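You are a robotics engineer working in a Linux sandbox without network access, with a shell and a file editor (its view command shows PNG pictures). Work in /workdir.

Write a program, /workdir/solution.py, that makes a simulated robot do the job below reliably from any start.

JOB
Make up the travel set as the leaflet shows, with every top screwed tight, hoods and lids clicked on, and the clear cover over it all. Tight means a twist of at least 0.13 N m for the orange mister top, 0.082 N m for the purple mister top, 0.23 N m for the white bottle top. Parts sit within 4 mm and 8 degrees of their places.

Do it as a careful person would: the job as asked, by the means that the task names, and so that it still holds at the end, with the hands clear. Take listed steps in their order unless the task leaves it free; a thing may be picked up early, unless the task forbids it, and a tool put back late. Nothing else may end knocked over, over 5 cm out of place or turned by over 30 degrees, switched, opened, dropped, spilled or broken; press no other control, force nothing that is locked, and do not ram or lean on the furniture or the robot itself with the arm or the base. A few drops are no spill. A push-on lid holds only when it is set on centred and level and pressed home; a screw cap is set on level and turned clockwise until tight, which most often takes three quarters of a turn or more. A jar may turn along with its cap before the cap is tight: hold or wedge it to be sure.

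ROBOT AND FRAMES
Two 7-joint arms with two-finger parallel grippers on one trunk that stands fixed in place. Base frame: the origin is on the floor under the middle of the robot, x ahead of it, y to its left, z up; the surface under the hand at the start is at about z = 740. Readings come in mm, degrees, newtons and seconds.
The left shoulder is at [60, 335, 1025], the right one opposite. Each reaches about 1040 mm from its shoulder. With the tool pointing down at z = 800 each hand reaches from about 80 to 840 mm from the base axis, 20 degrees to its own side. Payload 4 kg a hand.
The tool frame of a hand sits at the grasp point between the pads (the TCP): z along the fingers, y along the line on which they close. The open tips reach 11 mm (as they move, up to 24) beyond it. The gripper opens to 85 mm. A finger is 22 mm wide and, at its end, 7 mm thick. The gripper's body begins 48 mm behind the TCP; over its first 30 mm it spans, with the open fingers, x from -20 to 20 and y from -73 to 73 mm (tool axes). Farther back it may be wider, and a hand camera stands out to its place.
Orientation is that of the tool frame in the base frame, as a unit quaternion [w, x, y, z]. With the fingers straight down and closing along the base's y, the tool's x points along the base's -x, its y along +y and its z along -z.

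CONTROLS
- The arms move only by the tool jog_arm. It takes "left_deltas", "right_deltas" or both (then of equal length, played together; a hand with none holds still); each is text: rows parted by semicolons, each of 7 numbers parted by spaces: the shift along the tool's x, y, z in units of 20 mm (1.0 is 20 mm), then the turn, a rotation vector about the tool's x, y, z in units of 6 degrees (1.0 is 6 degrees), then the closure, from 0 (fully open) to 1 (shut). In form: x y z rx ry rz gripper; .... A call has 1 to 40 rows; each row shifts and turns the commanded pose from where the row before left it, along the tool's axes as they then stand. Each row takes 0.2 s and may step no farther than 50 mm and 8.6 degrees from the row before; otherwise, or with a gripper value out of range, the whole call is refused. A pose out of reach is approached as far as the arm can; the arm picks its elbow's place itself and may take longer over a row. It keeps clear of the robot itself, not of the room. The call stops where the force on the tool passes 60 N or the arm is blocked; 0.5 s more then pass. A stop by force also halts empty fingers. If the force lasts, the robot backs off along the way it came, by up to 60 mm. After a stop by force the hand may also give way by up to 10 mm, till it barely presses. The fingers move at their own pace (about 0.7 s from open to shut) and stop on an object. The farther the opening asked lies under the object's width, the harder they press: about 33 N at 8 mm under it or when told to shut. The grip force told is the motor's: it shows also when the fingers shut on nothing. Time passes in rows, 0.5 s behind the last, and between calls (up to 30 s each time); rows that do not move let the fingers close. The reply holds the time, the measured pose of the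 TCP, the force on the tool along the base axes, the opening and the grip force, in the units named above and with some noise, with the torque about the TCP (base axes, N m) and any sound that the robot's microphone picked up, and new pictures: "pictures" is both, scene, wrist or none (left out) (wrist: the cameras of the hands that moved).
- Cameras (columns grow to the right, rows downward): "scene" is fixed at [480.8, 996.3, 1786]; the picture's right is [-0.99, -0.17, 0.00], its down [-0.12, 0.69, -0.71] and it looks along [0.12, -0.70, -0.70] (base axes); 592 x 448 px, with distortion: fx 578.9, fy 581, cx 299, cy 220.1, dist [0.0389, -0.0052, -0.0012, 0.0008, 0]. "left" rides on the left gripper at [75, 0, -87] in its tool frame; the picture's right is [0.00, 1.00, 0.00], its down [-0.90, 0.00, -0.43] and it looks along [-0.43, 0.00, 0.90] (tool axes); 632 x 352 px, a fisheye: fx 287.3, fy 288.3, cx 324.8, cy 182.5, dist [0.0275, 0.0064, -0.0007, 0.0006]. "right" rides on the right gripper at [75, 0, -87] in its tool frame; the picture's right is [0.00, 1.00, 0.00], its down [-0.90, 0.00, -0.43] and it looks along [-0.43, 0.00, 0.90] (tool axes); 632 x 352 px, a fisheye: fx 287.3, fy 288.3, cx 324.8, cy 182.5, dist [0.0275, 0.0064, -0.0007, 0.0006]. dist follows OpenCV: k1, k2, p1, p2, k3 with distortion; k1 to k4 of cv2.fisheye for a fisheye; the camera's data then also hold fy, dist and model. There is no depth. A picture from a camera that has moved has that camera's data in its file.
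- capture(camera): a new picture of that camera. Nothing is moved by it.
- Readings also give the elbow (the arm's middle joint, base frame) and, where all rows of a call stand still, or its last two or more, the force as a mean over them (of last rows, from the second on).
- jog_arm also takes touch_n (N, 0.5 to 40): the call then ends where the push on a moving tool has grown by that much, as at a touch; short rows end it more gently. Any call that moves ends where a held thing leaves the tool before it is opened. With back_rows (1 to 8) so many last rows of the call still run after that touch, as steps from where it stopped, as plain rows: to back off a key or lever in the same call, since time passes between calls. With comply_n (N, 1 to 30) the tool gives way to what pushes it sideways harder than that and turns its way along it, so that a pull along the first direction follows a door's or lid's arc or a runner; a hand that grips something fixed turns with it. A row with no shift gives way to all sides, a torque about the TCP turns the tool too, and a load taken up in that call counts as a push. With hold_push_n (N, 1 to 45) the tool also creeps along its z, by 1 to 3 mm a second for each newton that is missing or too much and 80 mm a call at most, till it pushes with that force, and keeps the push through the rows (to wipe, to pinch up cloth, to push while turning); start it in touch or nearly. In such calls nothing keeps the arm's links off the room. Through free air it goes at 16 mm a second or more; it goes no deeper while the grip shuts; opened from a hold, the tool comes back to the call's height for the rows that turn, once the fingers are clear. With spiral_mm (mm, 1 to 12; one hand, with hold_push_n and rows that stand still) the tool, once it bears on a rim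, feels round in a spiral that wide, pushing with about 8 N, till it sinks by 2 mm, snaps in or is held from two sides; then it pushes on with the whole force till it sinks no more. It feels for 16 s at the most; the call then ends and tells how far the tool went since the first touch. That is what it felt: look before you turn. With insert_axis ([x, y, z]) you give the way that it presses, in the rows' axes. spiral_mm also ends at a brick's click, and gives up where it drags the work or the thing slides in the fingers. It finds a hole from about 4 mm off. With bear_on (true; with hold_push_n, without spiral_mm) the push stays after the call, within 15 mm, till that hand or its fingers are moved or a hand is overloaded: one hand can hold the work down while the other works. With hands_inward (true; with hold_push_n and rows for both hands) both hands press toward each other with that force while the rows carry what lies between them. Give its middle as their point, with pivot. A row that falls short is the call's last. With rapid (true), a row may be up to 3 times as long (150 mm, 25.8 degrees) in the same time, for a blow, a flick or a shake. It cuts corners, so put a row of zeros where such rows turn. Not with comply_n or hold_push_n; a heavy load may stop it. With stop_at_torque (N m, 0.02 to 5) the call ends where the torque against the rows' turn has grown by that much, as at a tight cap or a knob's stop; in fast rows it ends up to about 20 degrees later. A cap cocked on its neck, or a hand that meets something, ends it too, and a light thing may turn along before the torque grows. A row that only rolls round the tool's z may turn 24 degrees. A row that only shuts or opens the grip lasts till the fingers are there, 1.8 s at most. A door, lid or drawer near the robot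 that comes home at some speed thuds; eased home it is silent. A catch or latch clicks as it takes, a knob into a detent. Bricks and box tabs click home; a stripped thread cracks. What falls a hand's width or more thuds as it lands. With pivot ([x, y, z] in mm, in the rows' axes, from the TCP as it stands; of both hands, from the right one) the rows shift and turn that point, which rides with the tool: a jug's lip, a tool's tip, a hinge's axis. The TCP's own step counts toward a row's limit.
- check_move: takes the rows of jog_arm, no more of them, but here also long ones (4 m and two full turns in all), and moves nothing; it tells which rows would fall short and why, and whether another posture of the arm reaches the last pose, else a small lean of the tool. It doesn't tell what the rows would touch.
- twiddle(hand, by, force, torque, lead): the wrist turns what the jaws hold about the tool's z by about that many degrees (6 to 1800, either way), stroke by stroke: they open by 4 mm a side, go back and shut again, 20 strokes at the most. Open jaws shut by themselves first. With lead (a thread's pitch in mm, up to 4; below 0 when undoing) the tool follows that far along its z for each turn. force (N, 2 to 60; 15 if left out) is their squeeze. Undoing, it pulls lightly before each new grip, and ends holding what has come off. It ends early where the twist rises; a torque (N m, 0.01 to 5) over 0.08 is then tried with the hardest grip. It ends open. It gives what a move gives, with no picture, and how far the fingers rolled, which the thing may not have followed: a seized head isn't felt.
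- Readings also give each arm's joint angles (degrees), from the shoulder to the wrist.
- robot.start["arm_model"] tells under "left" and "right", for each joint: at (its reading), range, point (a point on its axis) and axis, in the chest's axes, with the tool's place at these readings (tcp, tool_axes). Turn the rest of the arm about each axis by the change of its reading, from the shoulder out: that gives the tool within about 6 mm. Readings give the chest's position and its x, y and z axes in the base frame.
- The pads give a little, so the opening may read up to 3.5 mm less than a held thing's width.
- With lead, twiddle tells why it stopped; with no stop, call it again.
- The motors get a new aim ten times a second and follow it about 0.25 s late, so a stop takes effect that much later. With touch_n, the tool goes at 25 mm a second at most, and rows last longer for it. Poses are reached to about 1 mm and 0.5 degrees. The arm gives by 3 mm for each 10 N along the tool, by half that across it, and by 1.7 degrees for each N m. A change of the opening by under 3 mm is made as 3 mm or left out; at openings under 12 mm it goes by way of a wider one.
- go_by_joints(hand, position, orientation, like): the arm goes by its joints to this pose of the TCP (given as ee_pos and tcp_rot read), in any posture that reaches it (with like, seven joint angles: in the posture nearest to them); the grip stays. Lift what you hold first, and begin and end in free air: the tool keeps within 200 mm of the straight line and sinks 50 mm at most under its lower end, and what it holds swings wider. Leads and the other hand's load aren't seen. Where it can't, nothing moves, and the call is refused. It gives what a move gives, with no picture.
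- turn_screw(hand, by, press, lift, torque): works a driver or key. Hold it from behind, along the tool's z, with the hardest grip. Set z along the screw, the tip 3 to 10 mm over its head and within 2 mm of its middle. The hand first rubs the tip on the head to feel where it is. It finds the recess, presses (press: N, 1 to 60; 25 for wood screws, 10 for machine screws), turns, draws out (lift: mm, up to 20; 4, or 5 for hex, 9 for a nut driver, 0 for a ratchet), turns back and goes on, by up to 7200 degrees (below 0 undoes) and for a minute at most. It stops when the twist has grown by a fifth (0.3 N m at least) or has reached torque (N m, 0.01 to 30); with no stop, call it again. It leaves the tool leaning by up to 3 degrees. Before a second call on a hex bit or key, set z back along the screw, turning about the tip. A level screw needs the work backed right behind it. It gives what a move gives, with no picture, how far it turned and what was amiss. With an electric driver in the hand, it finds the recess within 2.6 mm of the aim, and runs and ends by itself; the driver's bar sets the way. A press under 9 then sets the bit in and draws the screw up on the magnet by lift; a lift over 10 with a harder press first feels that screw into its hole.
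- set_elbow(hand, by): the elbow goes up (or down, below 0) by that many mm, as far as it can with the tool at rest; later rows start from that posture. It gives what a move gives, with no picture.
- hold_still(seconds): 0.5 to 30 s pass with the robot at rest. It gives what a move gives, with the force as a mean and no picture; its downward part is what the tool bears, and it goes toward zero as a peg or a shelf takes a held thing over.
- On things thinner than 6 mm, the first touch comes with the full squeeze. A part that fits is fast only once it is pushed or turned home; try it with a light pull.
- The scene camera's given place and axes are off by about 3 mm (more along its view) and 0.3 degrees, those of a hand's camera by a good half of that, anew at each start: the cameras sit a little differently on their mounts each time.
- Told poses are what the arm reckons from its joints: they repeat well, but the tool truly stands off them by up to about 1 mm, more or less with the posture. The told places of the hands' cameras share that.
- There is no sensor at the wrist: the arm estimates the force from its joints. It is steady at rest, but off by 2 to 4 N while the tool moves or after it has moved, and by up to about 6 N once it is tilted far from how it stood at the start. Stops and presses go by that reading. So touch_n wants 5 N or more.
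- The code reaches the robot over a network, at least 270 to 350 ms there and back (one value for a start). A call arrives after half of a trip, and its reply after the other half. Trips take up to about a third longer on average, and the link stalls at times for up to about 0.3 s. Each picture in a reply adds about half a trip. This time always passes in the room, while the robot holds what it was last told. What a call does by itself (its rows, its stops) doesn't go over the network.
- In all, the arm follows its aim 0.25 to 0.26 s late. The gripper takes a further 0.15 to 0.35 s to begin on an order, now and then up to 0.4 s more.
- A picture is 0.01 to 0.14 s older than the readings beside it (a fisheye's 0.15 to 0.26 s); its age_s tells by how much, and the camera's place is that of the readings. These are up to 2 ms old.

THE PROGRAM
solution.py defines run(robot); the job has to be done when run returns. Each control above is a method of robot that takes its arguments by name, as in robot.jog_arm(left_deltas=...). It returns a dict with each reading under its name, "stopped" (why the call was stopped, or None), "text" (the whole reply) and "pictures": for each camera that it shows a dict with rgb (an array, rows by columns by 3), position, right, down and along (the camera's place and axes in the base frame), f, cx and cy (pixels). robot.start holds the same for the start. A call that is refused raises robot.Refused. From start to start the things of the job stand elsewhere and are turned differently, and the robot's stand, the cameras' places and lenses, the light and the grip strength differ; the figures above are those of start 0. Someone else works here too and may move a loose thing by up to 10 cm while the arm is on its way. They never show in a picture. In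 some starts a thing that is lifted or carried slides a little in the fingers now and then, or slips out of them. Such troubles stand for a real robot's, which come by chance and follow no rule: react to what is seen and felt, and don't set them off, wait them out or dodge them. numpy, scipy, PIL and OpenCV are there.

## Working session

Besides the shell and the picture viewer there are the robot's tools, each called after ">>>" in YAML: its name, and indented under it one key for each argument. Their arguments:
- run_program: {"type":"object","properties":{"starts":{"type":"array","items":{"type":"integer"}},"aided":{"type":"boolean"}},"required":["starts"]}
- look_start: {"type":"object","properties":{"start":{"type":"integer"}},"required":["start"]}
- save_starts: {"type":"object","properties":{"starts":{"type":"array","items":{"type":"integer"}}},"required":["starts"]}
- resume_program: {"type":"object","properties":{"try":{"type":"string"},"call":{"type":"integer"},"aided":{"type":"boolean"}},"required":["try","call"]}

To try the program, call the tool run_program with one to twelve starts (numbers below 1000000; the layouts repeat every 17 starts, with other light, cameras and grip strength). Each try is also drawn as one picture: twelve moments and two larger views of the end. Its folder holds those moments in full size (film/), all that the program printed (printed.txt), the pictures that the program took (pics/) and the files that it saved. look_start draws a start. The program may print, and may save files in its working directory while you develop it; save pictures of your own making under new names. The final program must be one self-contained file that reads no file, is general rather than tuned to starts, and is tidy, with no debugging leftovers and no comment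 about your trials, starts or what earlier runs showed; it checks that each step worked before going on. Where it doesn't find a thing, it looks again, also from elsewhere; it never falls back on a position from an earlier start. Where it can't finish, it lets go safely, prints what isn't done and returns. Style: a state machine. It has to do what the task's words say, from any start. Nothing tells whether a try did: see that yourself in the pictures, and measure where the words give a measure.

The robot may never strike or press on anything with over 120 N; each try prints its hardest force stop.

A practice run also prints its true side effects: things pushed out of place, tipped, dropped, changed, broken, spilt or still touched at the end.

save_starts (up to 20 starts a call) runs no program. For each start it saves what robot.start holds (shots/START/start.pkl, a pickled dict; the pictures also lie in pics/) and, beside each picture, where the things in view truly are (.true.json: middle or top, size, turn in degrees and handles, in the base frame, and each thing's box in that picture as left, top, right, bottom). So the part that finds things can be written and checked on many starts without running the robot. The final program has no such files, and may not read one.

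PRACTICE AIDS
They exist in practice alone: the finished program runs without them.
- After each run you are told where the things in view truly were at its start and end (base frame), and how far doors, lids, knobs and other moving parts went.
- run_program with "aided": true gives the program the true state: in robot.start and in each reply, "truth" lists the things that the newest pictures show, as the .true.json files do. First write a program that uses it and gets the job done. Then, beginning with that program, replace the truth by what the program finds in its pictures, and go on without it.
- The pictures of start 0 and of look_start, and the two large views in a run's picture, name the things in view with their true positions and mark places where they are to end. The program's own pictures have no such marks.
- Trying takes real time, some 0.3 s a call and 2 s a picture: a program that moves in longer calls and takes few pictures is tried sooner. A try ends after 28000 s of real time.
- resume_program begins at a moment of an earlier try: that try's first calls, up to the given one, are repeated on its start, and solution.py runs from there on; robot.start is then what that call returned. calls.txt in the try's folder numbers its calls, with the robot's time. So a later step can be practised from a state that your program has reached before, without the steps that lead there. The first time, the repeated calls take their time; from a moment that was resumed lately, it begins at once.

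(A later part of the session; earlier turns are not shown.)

View /workdir/v/a.png

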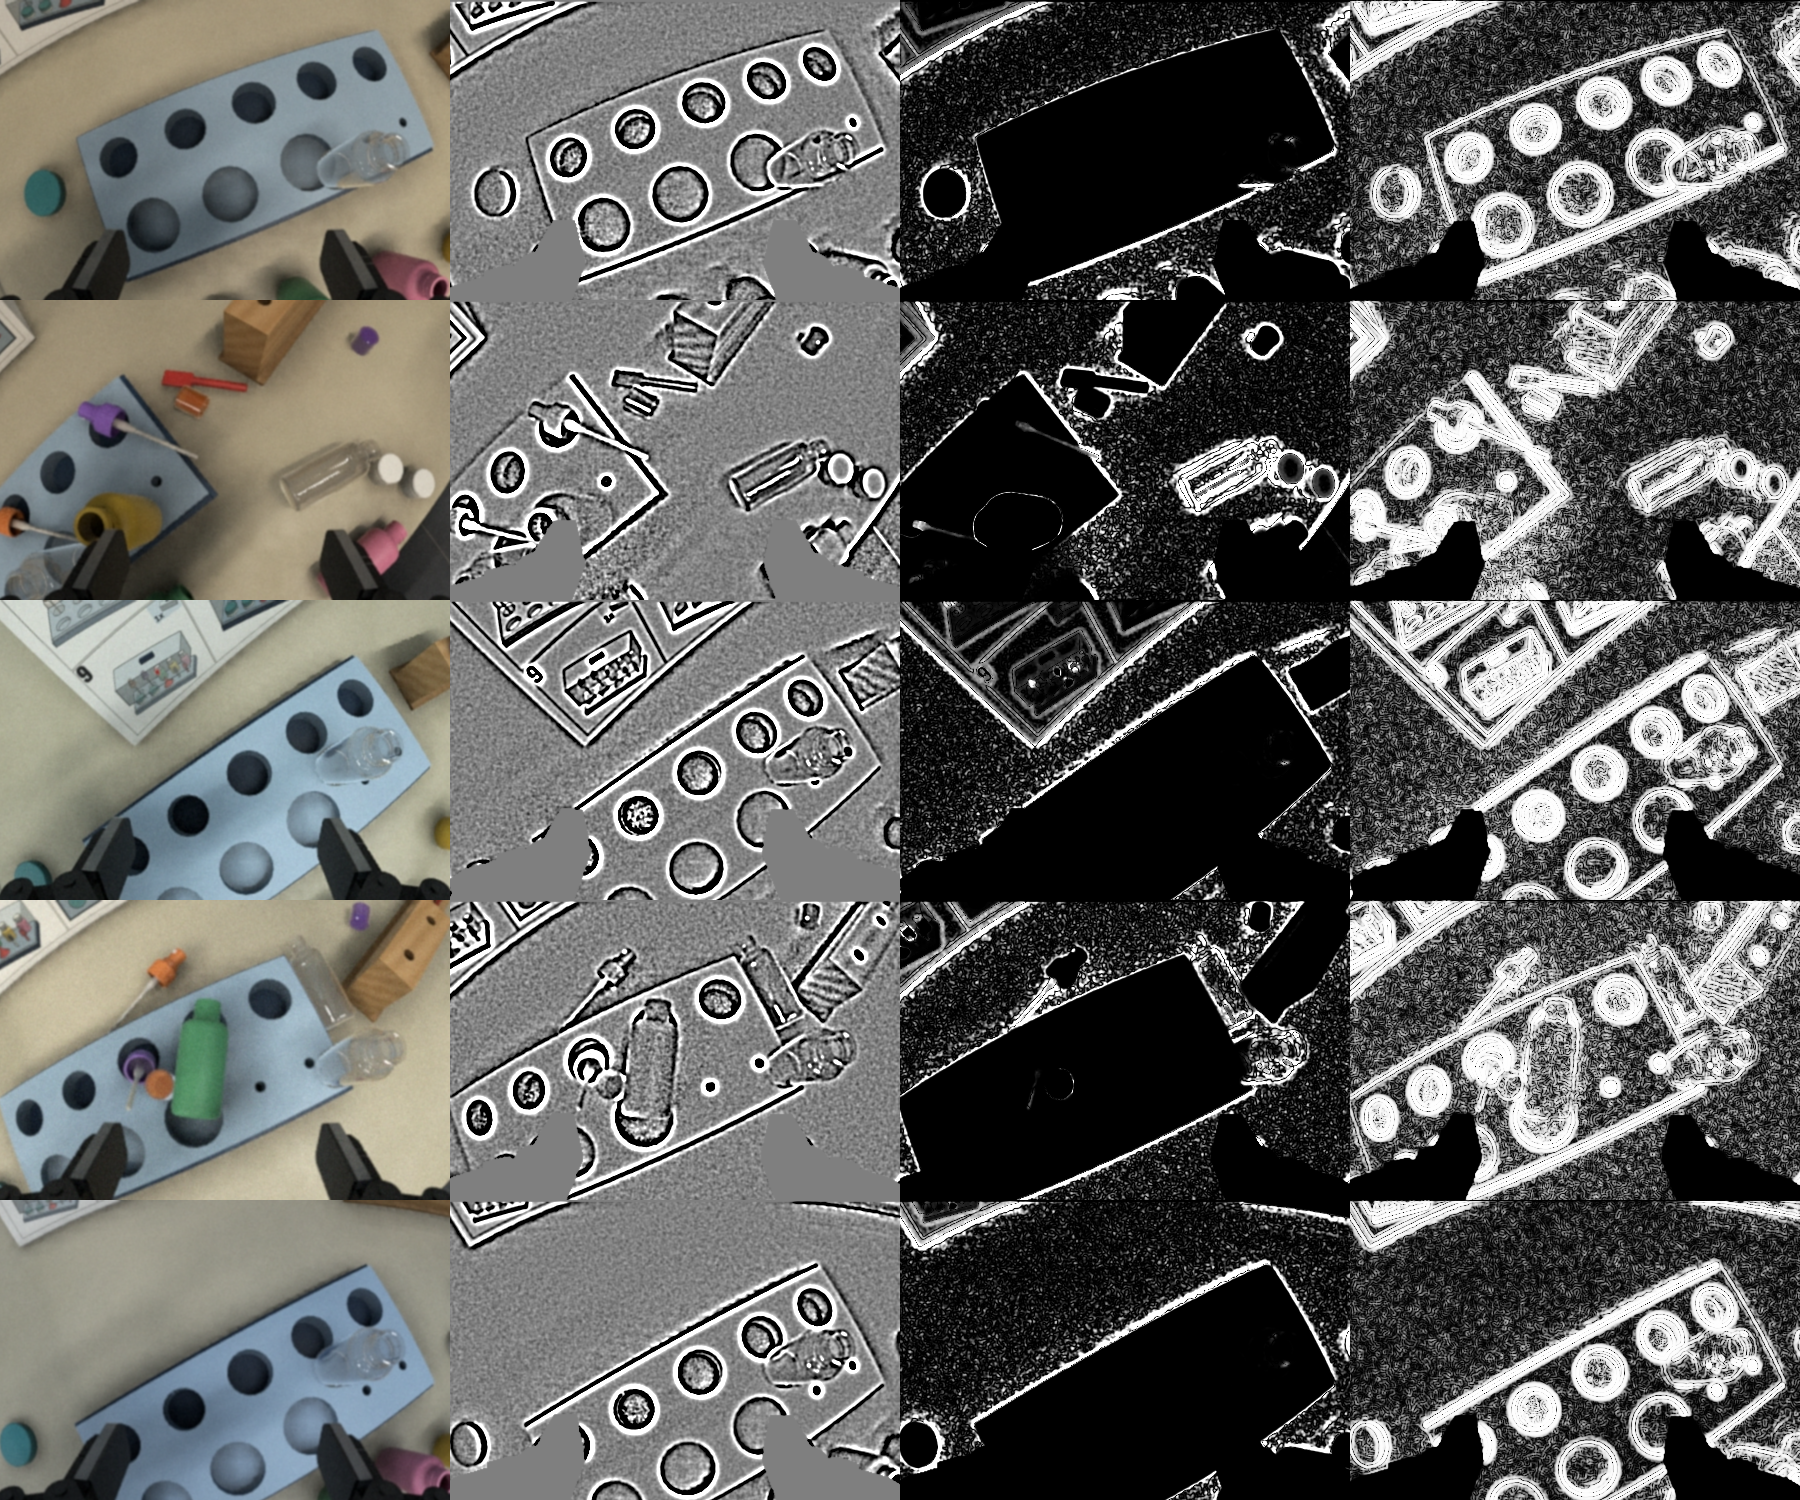

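```bash
cd /workdir/dev/src; wc -l *; cat a_head.py b_things.py c_view.py
```

```text
  130 a_head.py
  208 b_things.py
  170 c_view.py
  345 d_find.py
  229 e_arm.py
  170 f_plan.py
  377 g_job.py
 1629 total
"""Makes up the travel set: bottles, tops, hoods, pots, lids and tools go into the case, the cover over them.

Lengths are in mm, angles in degrees, forces in N. A hand's attitude is given by its heading (where the
fingers point, seen from above) and its lean from the vertical. A part keeps the lean at which it was
picked, so that it stays upright.
"""
import copy
import functools
import math
from dataclasses import dataclass

import cv2
import numpy as np
from scipy.spatial import cKDTree
from scipy.spatial.transform import Rotation

TABLE = 740.0
UP = np.array([0.0, 0.0, 1.0])
HANDS = ('left', 'right')
TRAVEL_HEIGHT = 950.0


class Trouble(Exception):
    """A step did not go as it should."""


# ---------------------------------------------------------------------------------------------- geometry

def turn(angle):
    c, s = math.cos(math.radians(angle)), math.sin(math.radians(angle))
    return np.array([[c, -s, 0.0], [s, c, 0.0], [0.0, 0.0, 1.0]])


def attitude(heading, lean):
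    """Tool axes, with the camera on the upper, far side of the fingers."""
    c, s = math.cos(math.radians(lean)), math.sin(math.radians(lean))
    return turn(heading) @ np.array([[c, 0.0, s], [0.0, -1.0, 0.0], [s, 0.0, -c]])


def swung(axis):
    """The shortest rotation that brings the vertical onto an axis."""
    spin, c, s = turn(math.degrees(math.atan2(axis[1], axis[0]))), axis[2], math.hypot(axis[0], axis[1])
    return spin @ np.array([[c, 0.0, s], [0.0, 1.0, 0.0], [-s, 0.0, c]]) @ spin.T


def unit(vectors):
    return vectors / (np.linalg.norm(vectors, axis=-1, keepdims=True) + 1e-9)


def wrap(angle, period=360.0):
    return (angle + period / 2) % period - period / 2


def point(xy, z):
    return np.array([xy[0], xy[1], z], float)


def apart(a, b):
    return math.hypot(a[0] - b[0], a[1] - b[1])


def circle(radius, height, count=48):
    """Points of a level circle round the z axis, and the tangents at them."""
    a = np.linspace(0, 2 * np.pi, count, endpoint=False)
    c, s = np.cos(a), np.sin(a)
    return np.stack([radius * c, radius * s, np.full(count, float(height))], 1), np.stack([-s, c, 0 * a], 1)


def line(a, b, pitch=3.0):
    """Points along a straight edge, short of its ends, and the tangents at them."""
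    a, b = np.array(a, float), np.array(b, float)
    length = np.linalg.norm(b - a)
    t = np.linspace(1.2, length - 1.2, max(2, int(length / pitch)))[:, None] / length
    return a + t * (b - a), np.tile((b - a) / length, (len(t), 1))


def joined(edges):
    return np.vstack([e[0] for e in edges]), np.vstack([e[1] for e in edges])


def rectangle(length, width, height, pitch=3.0):
    corners = [(u * length / 2, v * width / 2, height) for u, v in ((-1, -1), (1, -1), (1, 1), (-1, 1))]
    return joined([line(corners[i - 1], corners[i], pitch) for i in range(4)])


# ----------------------------------------------------------------------------------------------- gripper

def finger_links(opening):
    """The links of one finger: outline in the tool's (y, z) plane and half width along x."""
    y = opening / 2
    tip = math.sqrt(57.5 ** 2 - (y - 5.7) ** 2) - 33
    swing = math.radians(40) - math.asin((y - 5.7) / 57.5)
    elbow = np.array([30.6 + 31.8 * math.cos(swing - 0.13), -83.5 + 31.8 * math.sin(swing - 0.13)])
    knuckle = np.array([y + 25.5, tip - 51])
    inner = np.array([y + 7.5, tip - 44.5])
    return [
        ([(y, tip), (y + 7.3, tip), (y + 7.3, tip - 38), (y, tip - 38)], 11.0),
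        ([(y + 7, tip - 17), (y + 12, tip - 22), (y + 15, tip - 36), (y + 7, tip - 38)], 9.0),
        ([(y + 2, tip - 38), (y + 14, tip - 36), knuckle + (3, 5.5), knuckle + (6, 0), knuckle + (0, -6),
          inner + (-4, -6)], 13.5),
        ([knuckle + (0, 6), knuckle + (6, 2), elbow + (6, 0), elbow + (-6, 0), knuckle + (-6, 0)], 10.0),
        ([inner + (0, 6), inner + (6, 2), (19, -79), (7, -77), inner + (-6, 2)], 19.5),
        ([elbow + (6, 0), (37, -90), (25, -83), elbow + (-4, 5)], 10.0)]


def finger_corners(opening):
    """Corner points, in the tool frame, of each link of both fingers."""
    return [np.array([(x, side * y, z) for y, z in outline for x in (-half, half)])
            for outline, half in finger_links(opening) for side in (-1, 1)]


def prism(outline, half, pitch=6.0):
    """Points (a, b, c) on a prism: its outline is given in (a, b), and c runs from -half to half."""
    outline = np.array(outline, float)
    rim = np.vstack([np.linspace(a, b, math.ceil(apart(a, b) / pitch), endpoint=False)
                     for a, b in zip(outline, np.roll(outline, -1, 0))])
    return np.vstack([np.column_stack([rim, np.full(len(rim), c)]) for c in np.linspace(-half, half, 2 + int(half / 6))])


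@functools.cache
def hand_points(opening):
    """Points, in the tool frame, all over the fingers, the body, the wrist and the camera."""
    palm = ([(-22, -48), (22, -48), (38, -78), (38, -96), (-38, -96), (-38, -78)], 19.0)
    fittings = (([(-55, -78), (-30, -78), (-30, -118), (-55, -118)], 18.0),
                ([(62, -95), (91, -80), (101, -100), (72, -114), (38, -124), (38, -112)], 14.0),
                ([(38, -136), (84, -136), (84, -160), (38, -160)], 46.0))
    parts = [prism(*link)[:, (2, 0, 1)] * (1, side, 1) for link in finger_links(opening) for side in (-1, 1)]
    parts += [prism(*palm)[:, (2, 0, 1)]] + [prism(*fitting)[:, (0, 2, 1)] for fitting in fittings]
    parts += [circle(38 if z > -190 else 48, z, 24)[0] for z in range(-96, -330, -14)]
    return np.vstack(parts)

# ------------------------------------------------------------------------------------------------ things

# Log red/green and blue/green against the table, the spread of these, and the range of log brightness.
COLOURS = {
    'green': ((-0.50, -0.16), 0.09, -2.2, 0.4), 'yellow': ((0.13, -0.60), 0.09, -2.0, 0.5),
    'pink': ((0.42, 0.32), 0.09, -2.4, 0.3), 'orange': ((0.46, -0.43), 0.09, -1.5, 0.1),
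    'purple': ((0.26, 0.71), 0.11, -1.7, 0.1), 'red': ((0.84, -0.03), 0.13, -2.0, -0.2),
    'teal': ((-0.61, 0.14), 0.10, -1.4, 0.4), 'white': ((-0.055, 0.12), 0.045, -1.0, 0.8),
    'clear': ((0.0, 0.02), 0.06, -0.7, 0.8), 'black': ((-0.07, 0.18), 0.13, -3.0, -1.0),
    'wood': ((0.21, -0.22), 0.08, -1.3, 0.1), 'plate': ((-0.18, 0.22), 0.05, -0.7, 0.5),
    'navy': ((-0.29, 0.36), 0.08, -1.6, -0.3)}


@dataclass(frozen=True, eq=False)
class Kind:
    """A round thing, described by pairs of radius and height over its foot.

    Its rings are the edges that tell it from above, its rims are the other ones. It has its colour between the
    two tinted heights, and at the start its foot is at the given z.
    """
    name: str
    colour: str
    tinted: tuple
    profile: tuple
    rings: tuple
    rims: tuple = ()
    hollow: tuple = ((0, 0),)
    foot: float = TABLE

    @property
    def height(self):
        return self.profile[-1][1]

    @property
    def tail(self):
        return -self.profile[0][1]

    @property
    def radius(self):
        return max(r for r, _ in self.profile)

    def radius_at(self, height):
        radii, heights = zip(*self.profile)
        return np.interp(height, heights, radii, 0, 0)

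    def holds(self, points):
        """Which points lie inside the material."""
        radii, heights = zip(*self.hollow)
        out, z = np.hypot(points[..., 0], points[..., 1]), points[..., 2]
        return (out < self.radius_at(z) - 0.3) & (out > np.interp(z, heights, radii, -1, -1) + 0.3)

    def slices(self):
        """Radii and heights of circles all along the outside."""
        return np.vstack([np.linspace(a, b, 2 + int((b[1] - a[1]) / 9)) for a, b in zip(self.profile, self.profile[1:])])


def squeeze_bottle(colour):
    return Kind(colour + ' bottle', colour, (2, 80), ((18, 0), (18, 63), (10, 70), (10, 86)), ((7, 86), (17.7, 64)),
                ((17.3, 0.5),), ((7, 3), (7, 86)))


def mister_top(colour):
    profile = ((1.6, -68), (1.6, -26), (3.5, -20), (3.5, -0.1), (12, 0), (12, 16), (8.5, 16.5), (8.5, 22), (7, 23), (7, 38))
    return Kind(colour + ' mister top', colour, (2, 36), profile, ((6.8, 37), (12.1, 16)), ((12, 0),), foot=818.0)


def hood(colour):
    return Kind(colour + ' hood', colour, (12, 24), ((11, 0), (11, 24)), ((10.8, 24),), ((11, 0),))


MISTER = Kind('mister bottle', 'clear', (2, 88), ((16.5, 0), (16.5, 68), (9.5, 75), (9.5, 90)),
              ((9.2, 90), (16.3, 68), (16.3, 35), (15.5, 1)))
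GREEN, YELLOW, PINK = (squeeze_bottle(colour) for colour in ('green', 'yellow', 'pink'))
ORANGE_TOP, PURPLE_TOP = mister_top('orange'), mister_top('purple')
ORANGE_HOOD, PURPLE_HOOD = hood('orange'), hood('purple')
CAP = Kind('white bottle top', 'white', (2, 20), ((13.5, 0), (13.5, 22)), ((13.15, 21.3),),
           ((13.4, 0), (11, 0), (11, 17)), ((11, 0), (11, 17)))
POT = Kind('cream pot', 'white', (2, 28), ((21.3, 0), (21.3, 21), (19.5, 22), (19.5, 30)), ((16.25, 30), (19.5, 30)),
           ((16.25, 4), (21.3, 21), (21, 0.5)), ((16.25, 4), (16.25, 30)))
LID = Kind('pot lid', 'teal', (1, 10), ((22.5, 0), (22.5, 11)), ((22.4, 10.6),),
           ((22.5, 0), (20, 0), (20, 9)), ((20, 0), (20, 9)))
FUNNEL = Kind('funnel', 'red', (1, 50), ((23, 0), (23, 3), (5.7, 35), (4.8, 54)), ((23.1, 2), (3, 54.5)),
              hollow=((21.5, 0), (4, 35), (3, 54)))
DROPPER = Kind('dropper', 'black', (58, 80), ((3.7, 0), (3.7, 55), (7, 56), (7, 78), (5, 81), (2, 85)), ((7.1, 78),),
               ((3.8, 3), (7, 57)), foot=746.0)
SPATULA = Kind('spatula', 'red', (3, 75), ((3.7, 0), (3.7, 50), (8, 51), (8, 78)), (), ((3.8, 3),), foot=746.0)


@dataclass(frozen=True, eq=False)
class Fixture:
    """A box-like thing. Its blocks and its marks, of the telling colour, are (from u, to u, width, top z)."""
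    name: str
    colour: str
    blocks: tuple
    marks: tuple
    foot: float = TABLE
    tail: float = 0.0

    @property
    def height(self):
        return max(top for *_, top in self.blocks) - TABLE


CASE = Fixture('case', 'plate', ((-156, 156, 136, 770),), ((-151, 151, 126, 770),))
RACK = Fixture('rack', 'wood', ((-112, -3, 40, 818), (-112, 112, 48, 768)),
               ((-110, 110, 38, 766), (-112, 112, 48, 744)))
COVER = Fixture('cover', 'navy', ((-155, 155, 134, 853), (-30, 30, 15, 872)),
                ((-30, 30, 15, 870), (-30, 30, 15, 860)))

PLATE = 770.0
# The case's wells: place along and across it, radius, and height of the floor.
WELLS = ((-120, 31, 16.7, 748), (-60, 31, 16.7, 748), (0, 31, 18.15, 748), (60, 31, 18.15, 748),
         (120, 31, 18.15, 748), (-112, -31, 21.8, 758), (-46, -31, 21.8, 758), (22, -31, 23.3, 758),
         (80, -31, 3.95, 748), (125, -31, 3.95, 748))
RACK_HOLES = {PURPLE_TOP: -85, ORANGE_TOP: -30, SPATULA: 35, DROPPER: 85}
# In the order in which they are searched for, the plainest first.
LOOSE = {GREEN: 1, YELLOW: 1, PINK: 1, FUNNEL: 1, LID: 2, POT: 2, PURPLE_HOOD: 1, ORANGE_HOOD: 1, CAP: 3, MISTER: 2}


def outline(kind, eye, pitch=1.6):
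    """The edges of a part for an eye in its own frame: points, tangents, and which of them are in sight."""
    if kind is COVER:
        points, tangents = joined([rectangle(305.5, 128.8, 0, 4), rectangle(59, 15.2, kind.height, 1.5)])
        return points, tangents, np.ones(len(points), bool)
    edges = [circle(r, h, int((50 + 3 * r) / pitch)) for r, h in kind.rings + kind.rims]
    if kind is SPATULA:
        edges.append(rectangle(3, 16, kind.height, 0.6 * pitch))
    real = [True] * sum(len(points) for points, _ in edges)
    facing = math.degrees(math.atan2(eye[1], eye[0]))
    for (r0, h0), (r1, h1) in zip(kind.profile, kind.profile[1:]):
        cosine = (r0 + (r1 - r0) * (eye[2] - h0) / (h1 - h0)) / (math.hypot(eye[0], eye[1]) + 1e-6)
        for side in (-1, 1) if h1 - h0 > 8 else ():
            out = turn(facing + side * math.degrees(math.acos(np.clip(cosine, -1, 1))))[:, 0]
            edges.append(line(r0 * out + h0 * UP, r1 * out + h1 * UP, pitch))
            real += [abs(cosine) < 0.5] * len(edges[-1][0])
    points, tangents = joined(edges)
    rays = points[:, None] + np.arange(2.5, 100)[:, None] * unit(eye - points)[:, None]
    return points, tangents, np.array(real) & ((kind is MISTER) | ~kind.holds(rays).any(1))


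@dataclass(eq=False)
class Thing:
    """A thing at its place. It is doubtful if it has not been seen well enough to be taken."""
    kind: object
    xy: np.ndarray
    foot: float = TABLE
    yaw: float = 0.0
    axis: tuple = (0.0, 0.0, 1.0)
    doubtful: bool = False

    @classmethod
    def about(cls, kind, middle, axis, yaw=0.0):
        foot = middle - (kind.height - kind.tail) / 2 * np.array(axis)
        return cls(kind, foot[:2], foot[2], yaw, tuple(axis))

    @property
    def frame(self):
        return swung(self.axis) @ turn(self.yaw)

    @property
    def upright(self):
        return self.axis[2] > 0.998

    @property
    def top(self):
        return self.centre(self.kind.height)

    @property
    def middle(self):
        return self.centre((self.kind.height - self.kind.tail) / 2)

    def centre(self, height=0.0):
        return point(self.xy, self.foot) + height * np.array(self.axis)

    def at(self, u, v=0.0):
        return self.xy + turn(self.yaw)[:2, :2] @ (u, v)

    def hulls(self):
        """Sets of points whose convex hulls cover the thing."""
        if isinstance(self.kind, Fixture):
            hulls = [np.array([(u, v, z) for u in np.linspace(a, b, 14) for v in np.linspace(-w / 2, w / 2, 6)
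                               for z in (0, top - TABLE)]) for a, b, w, top in self.kind.blocks]
        else:
            rims = [circle(r, h, 12)[0] for r, h in self.kind.slices]
            hulls = [np.vstack(pair) for pair in zip(rims, rims[1:])]
        frame = self.frame
        return [self.centre() + hull @ frame.T for hull in hulls]

    def surface(self):
        return np.vstack(self.hulls())

    def distance(self, points):
        """How far each of some points is from the thing, or from the space under it."""
        if isinstance(self.kind, Fixture):
            local = (points - self.centre()) @ self.frame
            gaps = np.array([np.stack([np.abs(local[..., 0] - (a + b) / 2) - (b - a) / 2, np.abs(local[..., 1]) - w / 2,
                                       local[..., 2] - top + TABLE], -1) for a, b, w, top in self.kind.blocks])
        else:
            gaps = np.array([np.stack([np.hypot(points[..., 0] - x, points[..., 1] - y) - r, points[..., 2] - z], -1)
                             for x, y, z, r in self._columns()])
        return (np.linalg.norm(np.maximum(gaps, 0), axis=-1) + np.minimum(gaps.max(-1), 0)).min(0)

    def _columns(self):
        """Upright cylinders (x, y, top z, radius) that hold a round thing."""
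        slices = dict(self.kind.slices).items() if self.upright else self.kind.slices
        return [(*self.centre(h) + r * math.hypot(*self.axis[:2]) * UP, r) for r, h in slices]

# ------------------------------------------------------------------------------------------------ seeing

class View:
    """A picture of a hand's camera, with the place that it was taken from."""

    def __init__(self, picture, tcp, tool, opening, offset=(0, 0, 0), white=None):
        self.picture, self.tcp, self.tool, self.opening = picture, tcp, tool, opening
        self.origin = np.asarray(picture['position'], float) + tool @ offset
        self.axes = np.array([picture['right'], picture['down'], picture['along']], float)
        self.focal = np.array([picture['f'], picture.get('fy', picture['f'])], float)
        self.centre = np.array([picture['cx'], picture['cy']], float) - 0.5
        self.lens = np.asarray(picture['dist'], float)
        self.rgb = cv2.GaussianBlur(picture['rgb'].astype(np.float32), (0, 0), 0.7)
        self.log = np.log(self.rgb + 6)
        self.framed = self._frame_mask()
        self.free = self.framed * (1 - self._finger_mask())
        self.table = self._table_colour(white)

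    def project(self, points):
        local = (np.asarray(points) - self.origin) @ self.axes.T
        across = np.hypot(local[..., 0], local[..., 1]) + 1e-9
        angle = np.minimum(np.arctan2(across, local[..., 2]), 1.5)
        scale = angle * (1 + angle ** 2 * np.polyval(self.lens[::-1], angle ** 2)) / across
        return local[..., :2] * scale[..., None] * self.focal + self.centre

    @staticmethod
    def sample(image, pixels):
        grid = np.asarray(pixels, np.float32)
        grid = grid if grid.ndim == 3 else grid.reshape(1, -1, 2)
        values = cv2.remap(image, grid[..., 0], grid[..., 1], cv2.INTER_LINEAR)
        return values.reshape(np.shape(pixels)[:-1] + image.shape[2:])

    def _frame_mask(self):
        rows, columns = np.indices(self.rgb.shape[:2])
        mask = (np.hypot(columns - self.centre[0], rows - self.centre[1]) < 1.08 * self.focal[0]).astype(np.float32)
        mask[:2] = mask[-2:] = mask[:, :2] = mask[:, -2:] = 0
        return mask

    def _finger_mask(self):
        mask = np.zeros(self.rgb.shape[:2], np.uint8)
        for corners in finger_corners(self.opening):
            between = (corners[:, None] + corners[None]).reshape(-1, 3) / 2
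            pixels = self.project(self.tcp + between @ self.tool.T)
            cv2.fillConvexPoly(mask, cv2.convexHull(np.round(pixels).astype(np.int32)), 1)
        return cv2.dilate(mask, np.ones((7, 7), np.uint8)).astype(np.float32)

    def covered_by(self, things, margin=2):
        mask = np.zeros(self.rgb.shape[:2], np.uint8)
        for hull in (hull for thing in things for hull in thing.hulls()):
            cv2.fillConvexPoly(mask, cv2.convexHull(np.round(self.project(hull)).astype(np.int32)), 1)
        return cv2.dilate(mask, np.ones((2 * margin + 1,) * 2, np.uint8)).astype(np.float32)

    def without(self, things, margin=2):
        """The same view, blind where some things stand."""
        view = copy.copy(self)
        view.free = self.free * (1 - self.covered_by(things, margin))
        return view

    def _table_colour(self, white):
        """Log colour of the bare table top, against which all other colours are judged."""
        x, y = np.meshgrid(np.arange(505, 900, 6.0), np.arange(-460, 560, 6.0))
        pixels = self.project(np.stack([x, y, np.full_like(x, TABLE)], -1))
        colours = self.sample(self.log, pixels)[self.sample(self.free, pixels) > 0.99]
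        if len(colours) < 50:
            return np.full(3, 5.0) if white is None else white
        tint = chroma(colours)
        usual = np.median(tint, 0) if white is None else chroma(white)
        for _ in range(3):
            distance = np.linalg.norm(tint - usual, axis=1)
            bare = distance <= max(0.06, np.percentile(distance, 5))
            usual = np.median(tint[bare], 0)
        return np.median(colours[bare], 0)

    def likeness(self, colour):
        """For each pixel, from 0 to 1, how well it matches a colour."""
        tint, spread, darkest, brightest = COLOURS[colour]
        relative = self.log - self.table.astype(np.float32)
        error = chroma(relative) - np.float32(tint)
        length = np.linalg.norm(tint)
        if length > 0.3:
            along = np.float32(tint) / length
            error = error - 0.5 * (error @ along)[..., None] * along
        light = relative[..., 1]
        beyond = np.maximum(0, np.maximum(darkest - light, light - brightest))
        match = np.exp(-0.5 * ((error ** 2).sum(-1) / spread ** 2 + (beyond / 0.15) ** 2))
        if colour == 'clear':
            glints = self.detail()[..., 1] ** 2
            match = match * 1.6 * glints / (glints + 0.015 ** 2 + 4 * np.median(glints[self.free > 0]))
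        return match.astype(np.float32)

    def detail(self):
        """The fine structure of the picture without its soft shadows: all that there is to see of clear plastic."""
        grey = self.log.mean(2)
        around = cv2.GaussianBlur(grey * self.free, (0, 0), 2.5) / (cv2.GaussianBlur(self.free, (0, 0), 2.5) + 1e-4)
        return np.dstack([cv2.GaussianBlur((grey - around) * self.free, (0, 0), 0.6)] * 3)

    def grain(self, fine):
        """For each pixel the direction in which the picture changes, at twice its angle, and shorter where it is faint."""
        gx, gy = (cv2.Sobel(3 * self.detail() if fine else self.log, -1, a, 1 - a, scale=0.125) for a in (1, 0))
        energy = (gx * gx + gy * gy).sum(2) + 0.04 ** 2
        return np.dstack([(gx * gx - gy * gy).sum(2) / energy, 2 * (gx * gy).sum(2) / energy])

    def edges(self, points, tangents, reach, mask=None):
        """Offsets (pixels, along the normals) of the picture's edges from a model's, and how clear they are."""
        pixels = self.project(points)
        along = unit(self.project(points + 0.2 * tangents) - pixels)
        normals = along[:, ::-1] * (1, -1)
        steps = np.arange(-reach - 1, reach + 1.01, 0.5)
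        probe = pixels[:, None] + steps[None, :, None] * normals[:, None]
        profile = sum(self.sample(self.rgb, probe + k * along[:, None]) for k in (-1, 0, 1)) / 3
        slope = np.linalg.norm(profile[:, 2:] - profile[:, :-2], axis=2)
        steps = steps[1:-1]
        inner = slope[:, 1:-1]
        peaks = inner * ((inner >= slope[:, :-2]) & (inner >= slope[:, 2:]))
        best = np.argmax(peaks * np.exp(-0.5 * (steps[1:-1] / reach) ** 2), axis=1)
        row = np.arange(len(points))
        before, peak, after = (slope[row, best + k] for k in (0, 1, 2))
        offsets = steps[best + 1] + 0.25 * np.clip((before - after) / (before - 2 * peak + after - 1e-6), -1, 1)
        contrast = peaks[row, best] / (0.04 * profile.mean((1, 2)) + 2.5)
        seen = self.sample(self.free if mask is None else mask, pixels) > 0.99
        return pixels, normals, offsets, seen * contrast ** 2 / (1 + contrast ** 2), seen


def chroma(log_colour):
    return log_colour[..., ::2] - log_colour[..., 1:2]


def fit_edges(views, model, guess, freedom, reaches=(4, 3, 2, 1.5), unmasked=False):
    """Adjusts a model's parameters till its edges lie on those of the pictures.

    model(parameters, view) gives points, their tangents and which of them the view can see. freedom is how far
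    each parameter may be expected to lie from the guess. Returns the parameters and the share of the visible
    model that an edge was found for.
    """
    guess, freedom = np.array(guess, float), np.array(freedom, float)
    values, support = guess.copy(), 0.0
    for reach in reaches:
        slopes, offsets, weights, visible = [], [], [], 0
        for view in views:
            points, tangents, shown = model(values, view)
            pixels, normals, offset, weight, seen = view.edges(points, tangents, reach, view.framed if unmasked else None)
            moved = [view.project(model(values + step, view)[0]) for step in 0.05 * np.eye(len(values))]
            slopes.append(np.stack([((m - pixels) * normals).sum(1) / 0.05 for m in moved], 1))
            offsets.append(offset)
            weights.append(weight * shown)
            visible += (seen * shown).sum()
        slopes, offsets, weights = np.vstack(slopes), np.concatenate(offsets), np.concatenate(weights)
        change = np.zeros(len(values))
        for tolerance in np.geomspace(reach, 0.5, 6):
            trust = weights / (1 + ((offsets - slopes @ change) / tolerance) ** 2) ** 2
            change = np.linalg.solve(slopes.T @ (slopes * trust[:, None]) + np.diag(freedom ** -2),
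                                     slopes.T @ (trust * offsets) + (guess - values) / freedom ** 2)
        values = values + change
        support = (weights * (np.abs(offsets - slopes @ change) < 1.0)).sum() / (visible + 4)
    return values, support


def camera_offset(views):
    """How far, in the tool's axes, a camera sits from its told place; judged by the open finger tips."""
    points, tangents = joined([line(a, b, 0.8) for s in (-1, 1) for a, b in (
        ((10.65, s * 42.6, 7.6), (10.65, s * 49.3, 7.6)), ((7, s * 42.6, 10.75), (-7, s * 42.6, 10.75)),
        ((10.65, s * 49.3, 6), (10.65, s * 49.3, -4)), ((-10.9, s * 42.6, 4), (-10.9, s * 42.6, -15)))])

    def model(offset, view):
        return view.tcp + (points - offset) @ view.tool.T, tangents @ view.tool.T, 1.0

    offset, support = fit_edges(views, model, (0, 0, 0), (2, 2, 3), (8, 5, 3, 2), unmasked=True)
    return offset if support > 0.3 else np.zeros(3)
```

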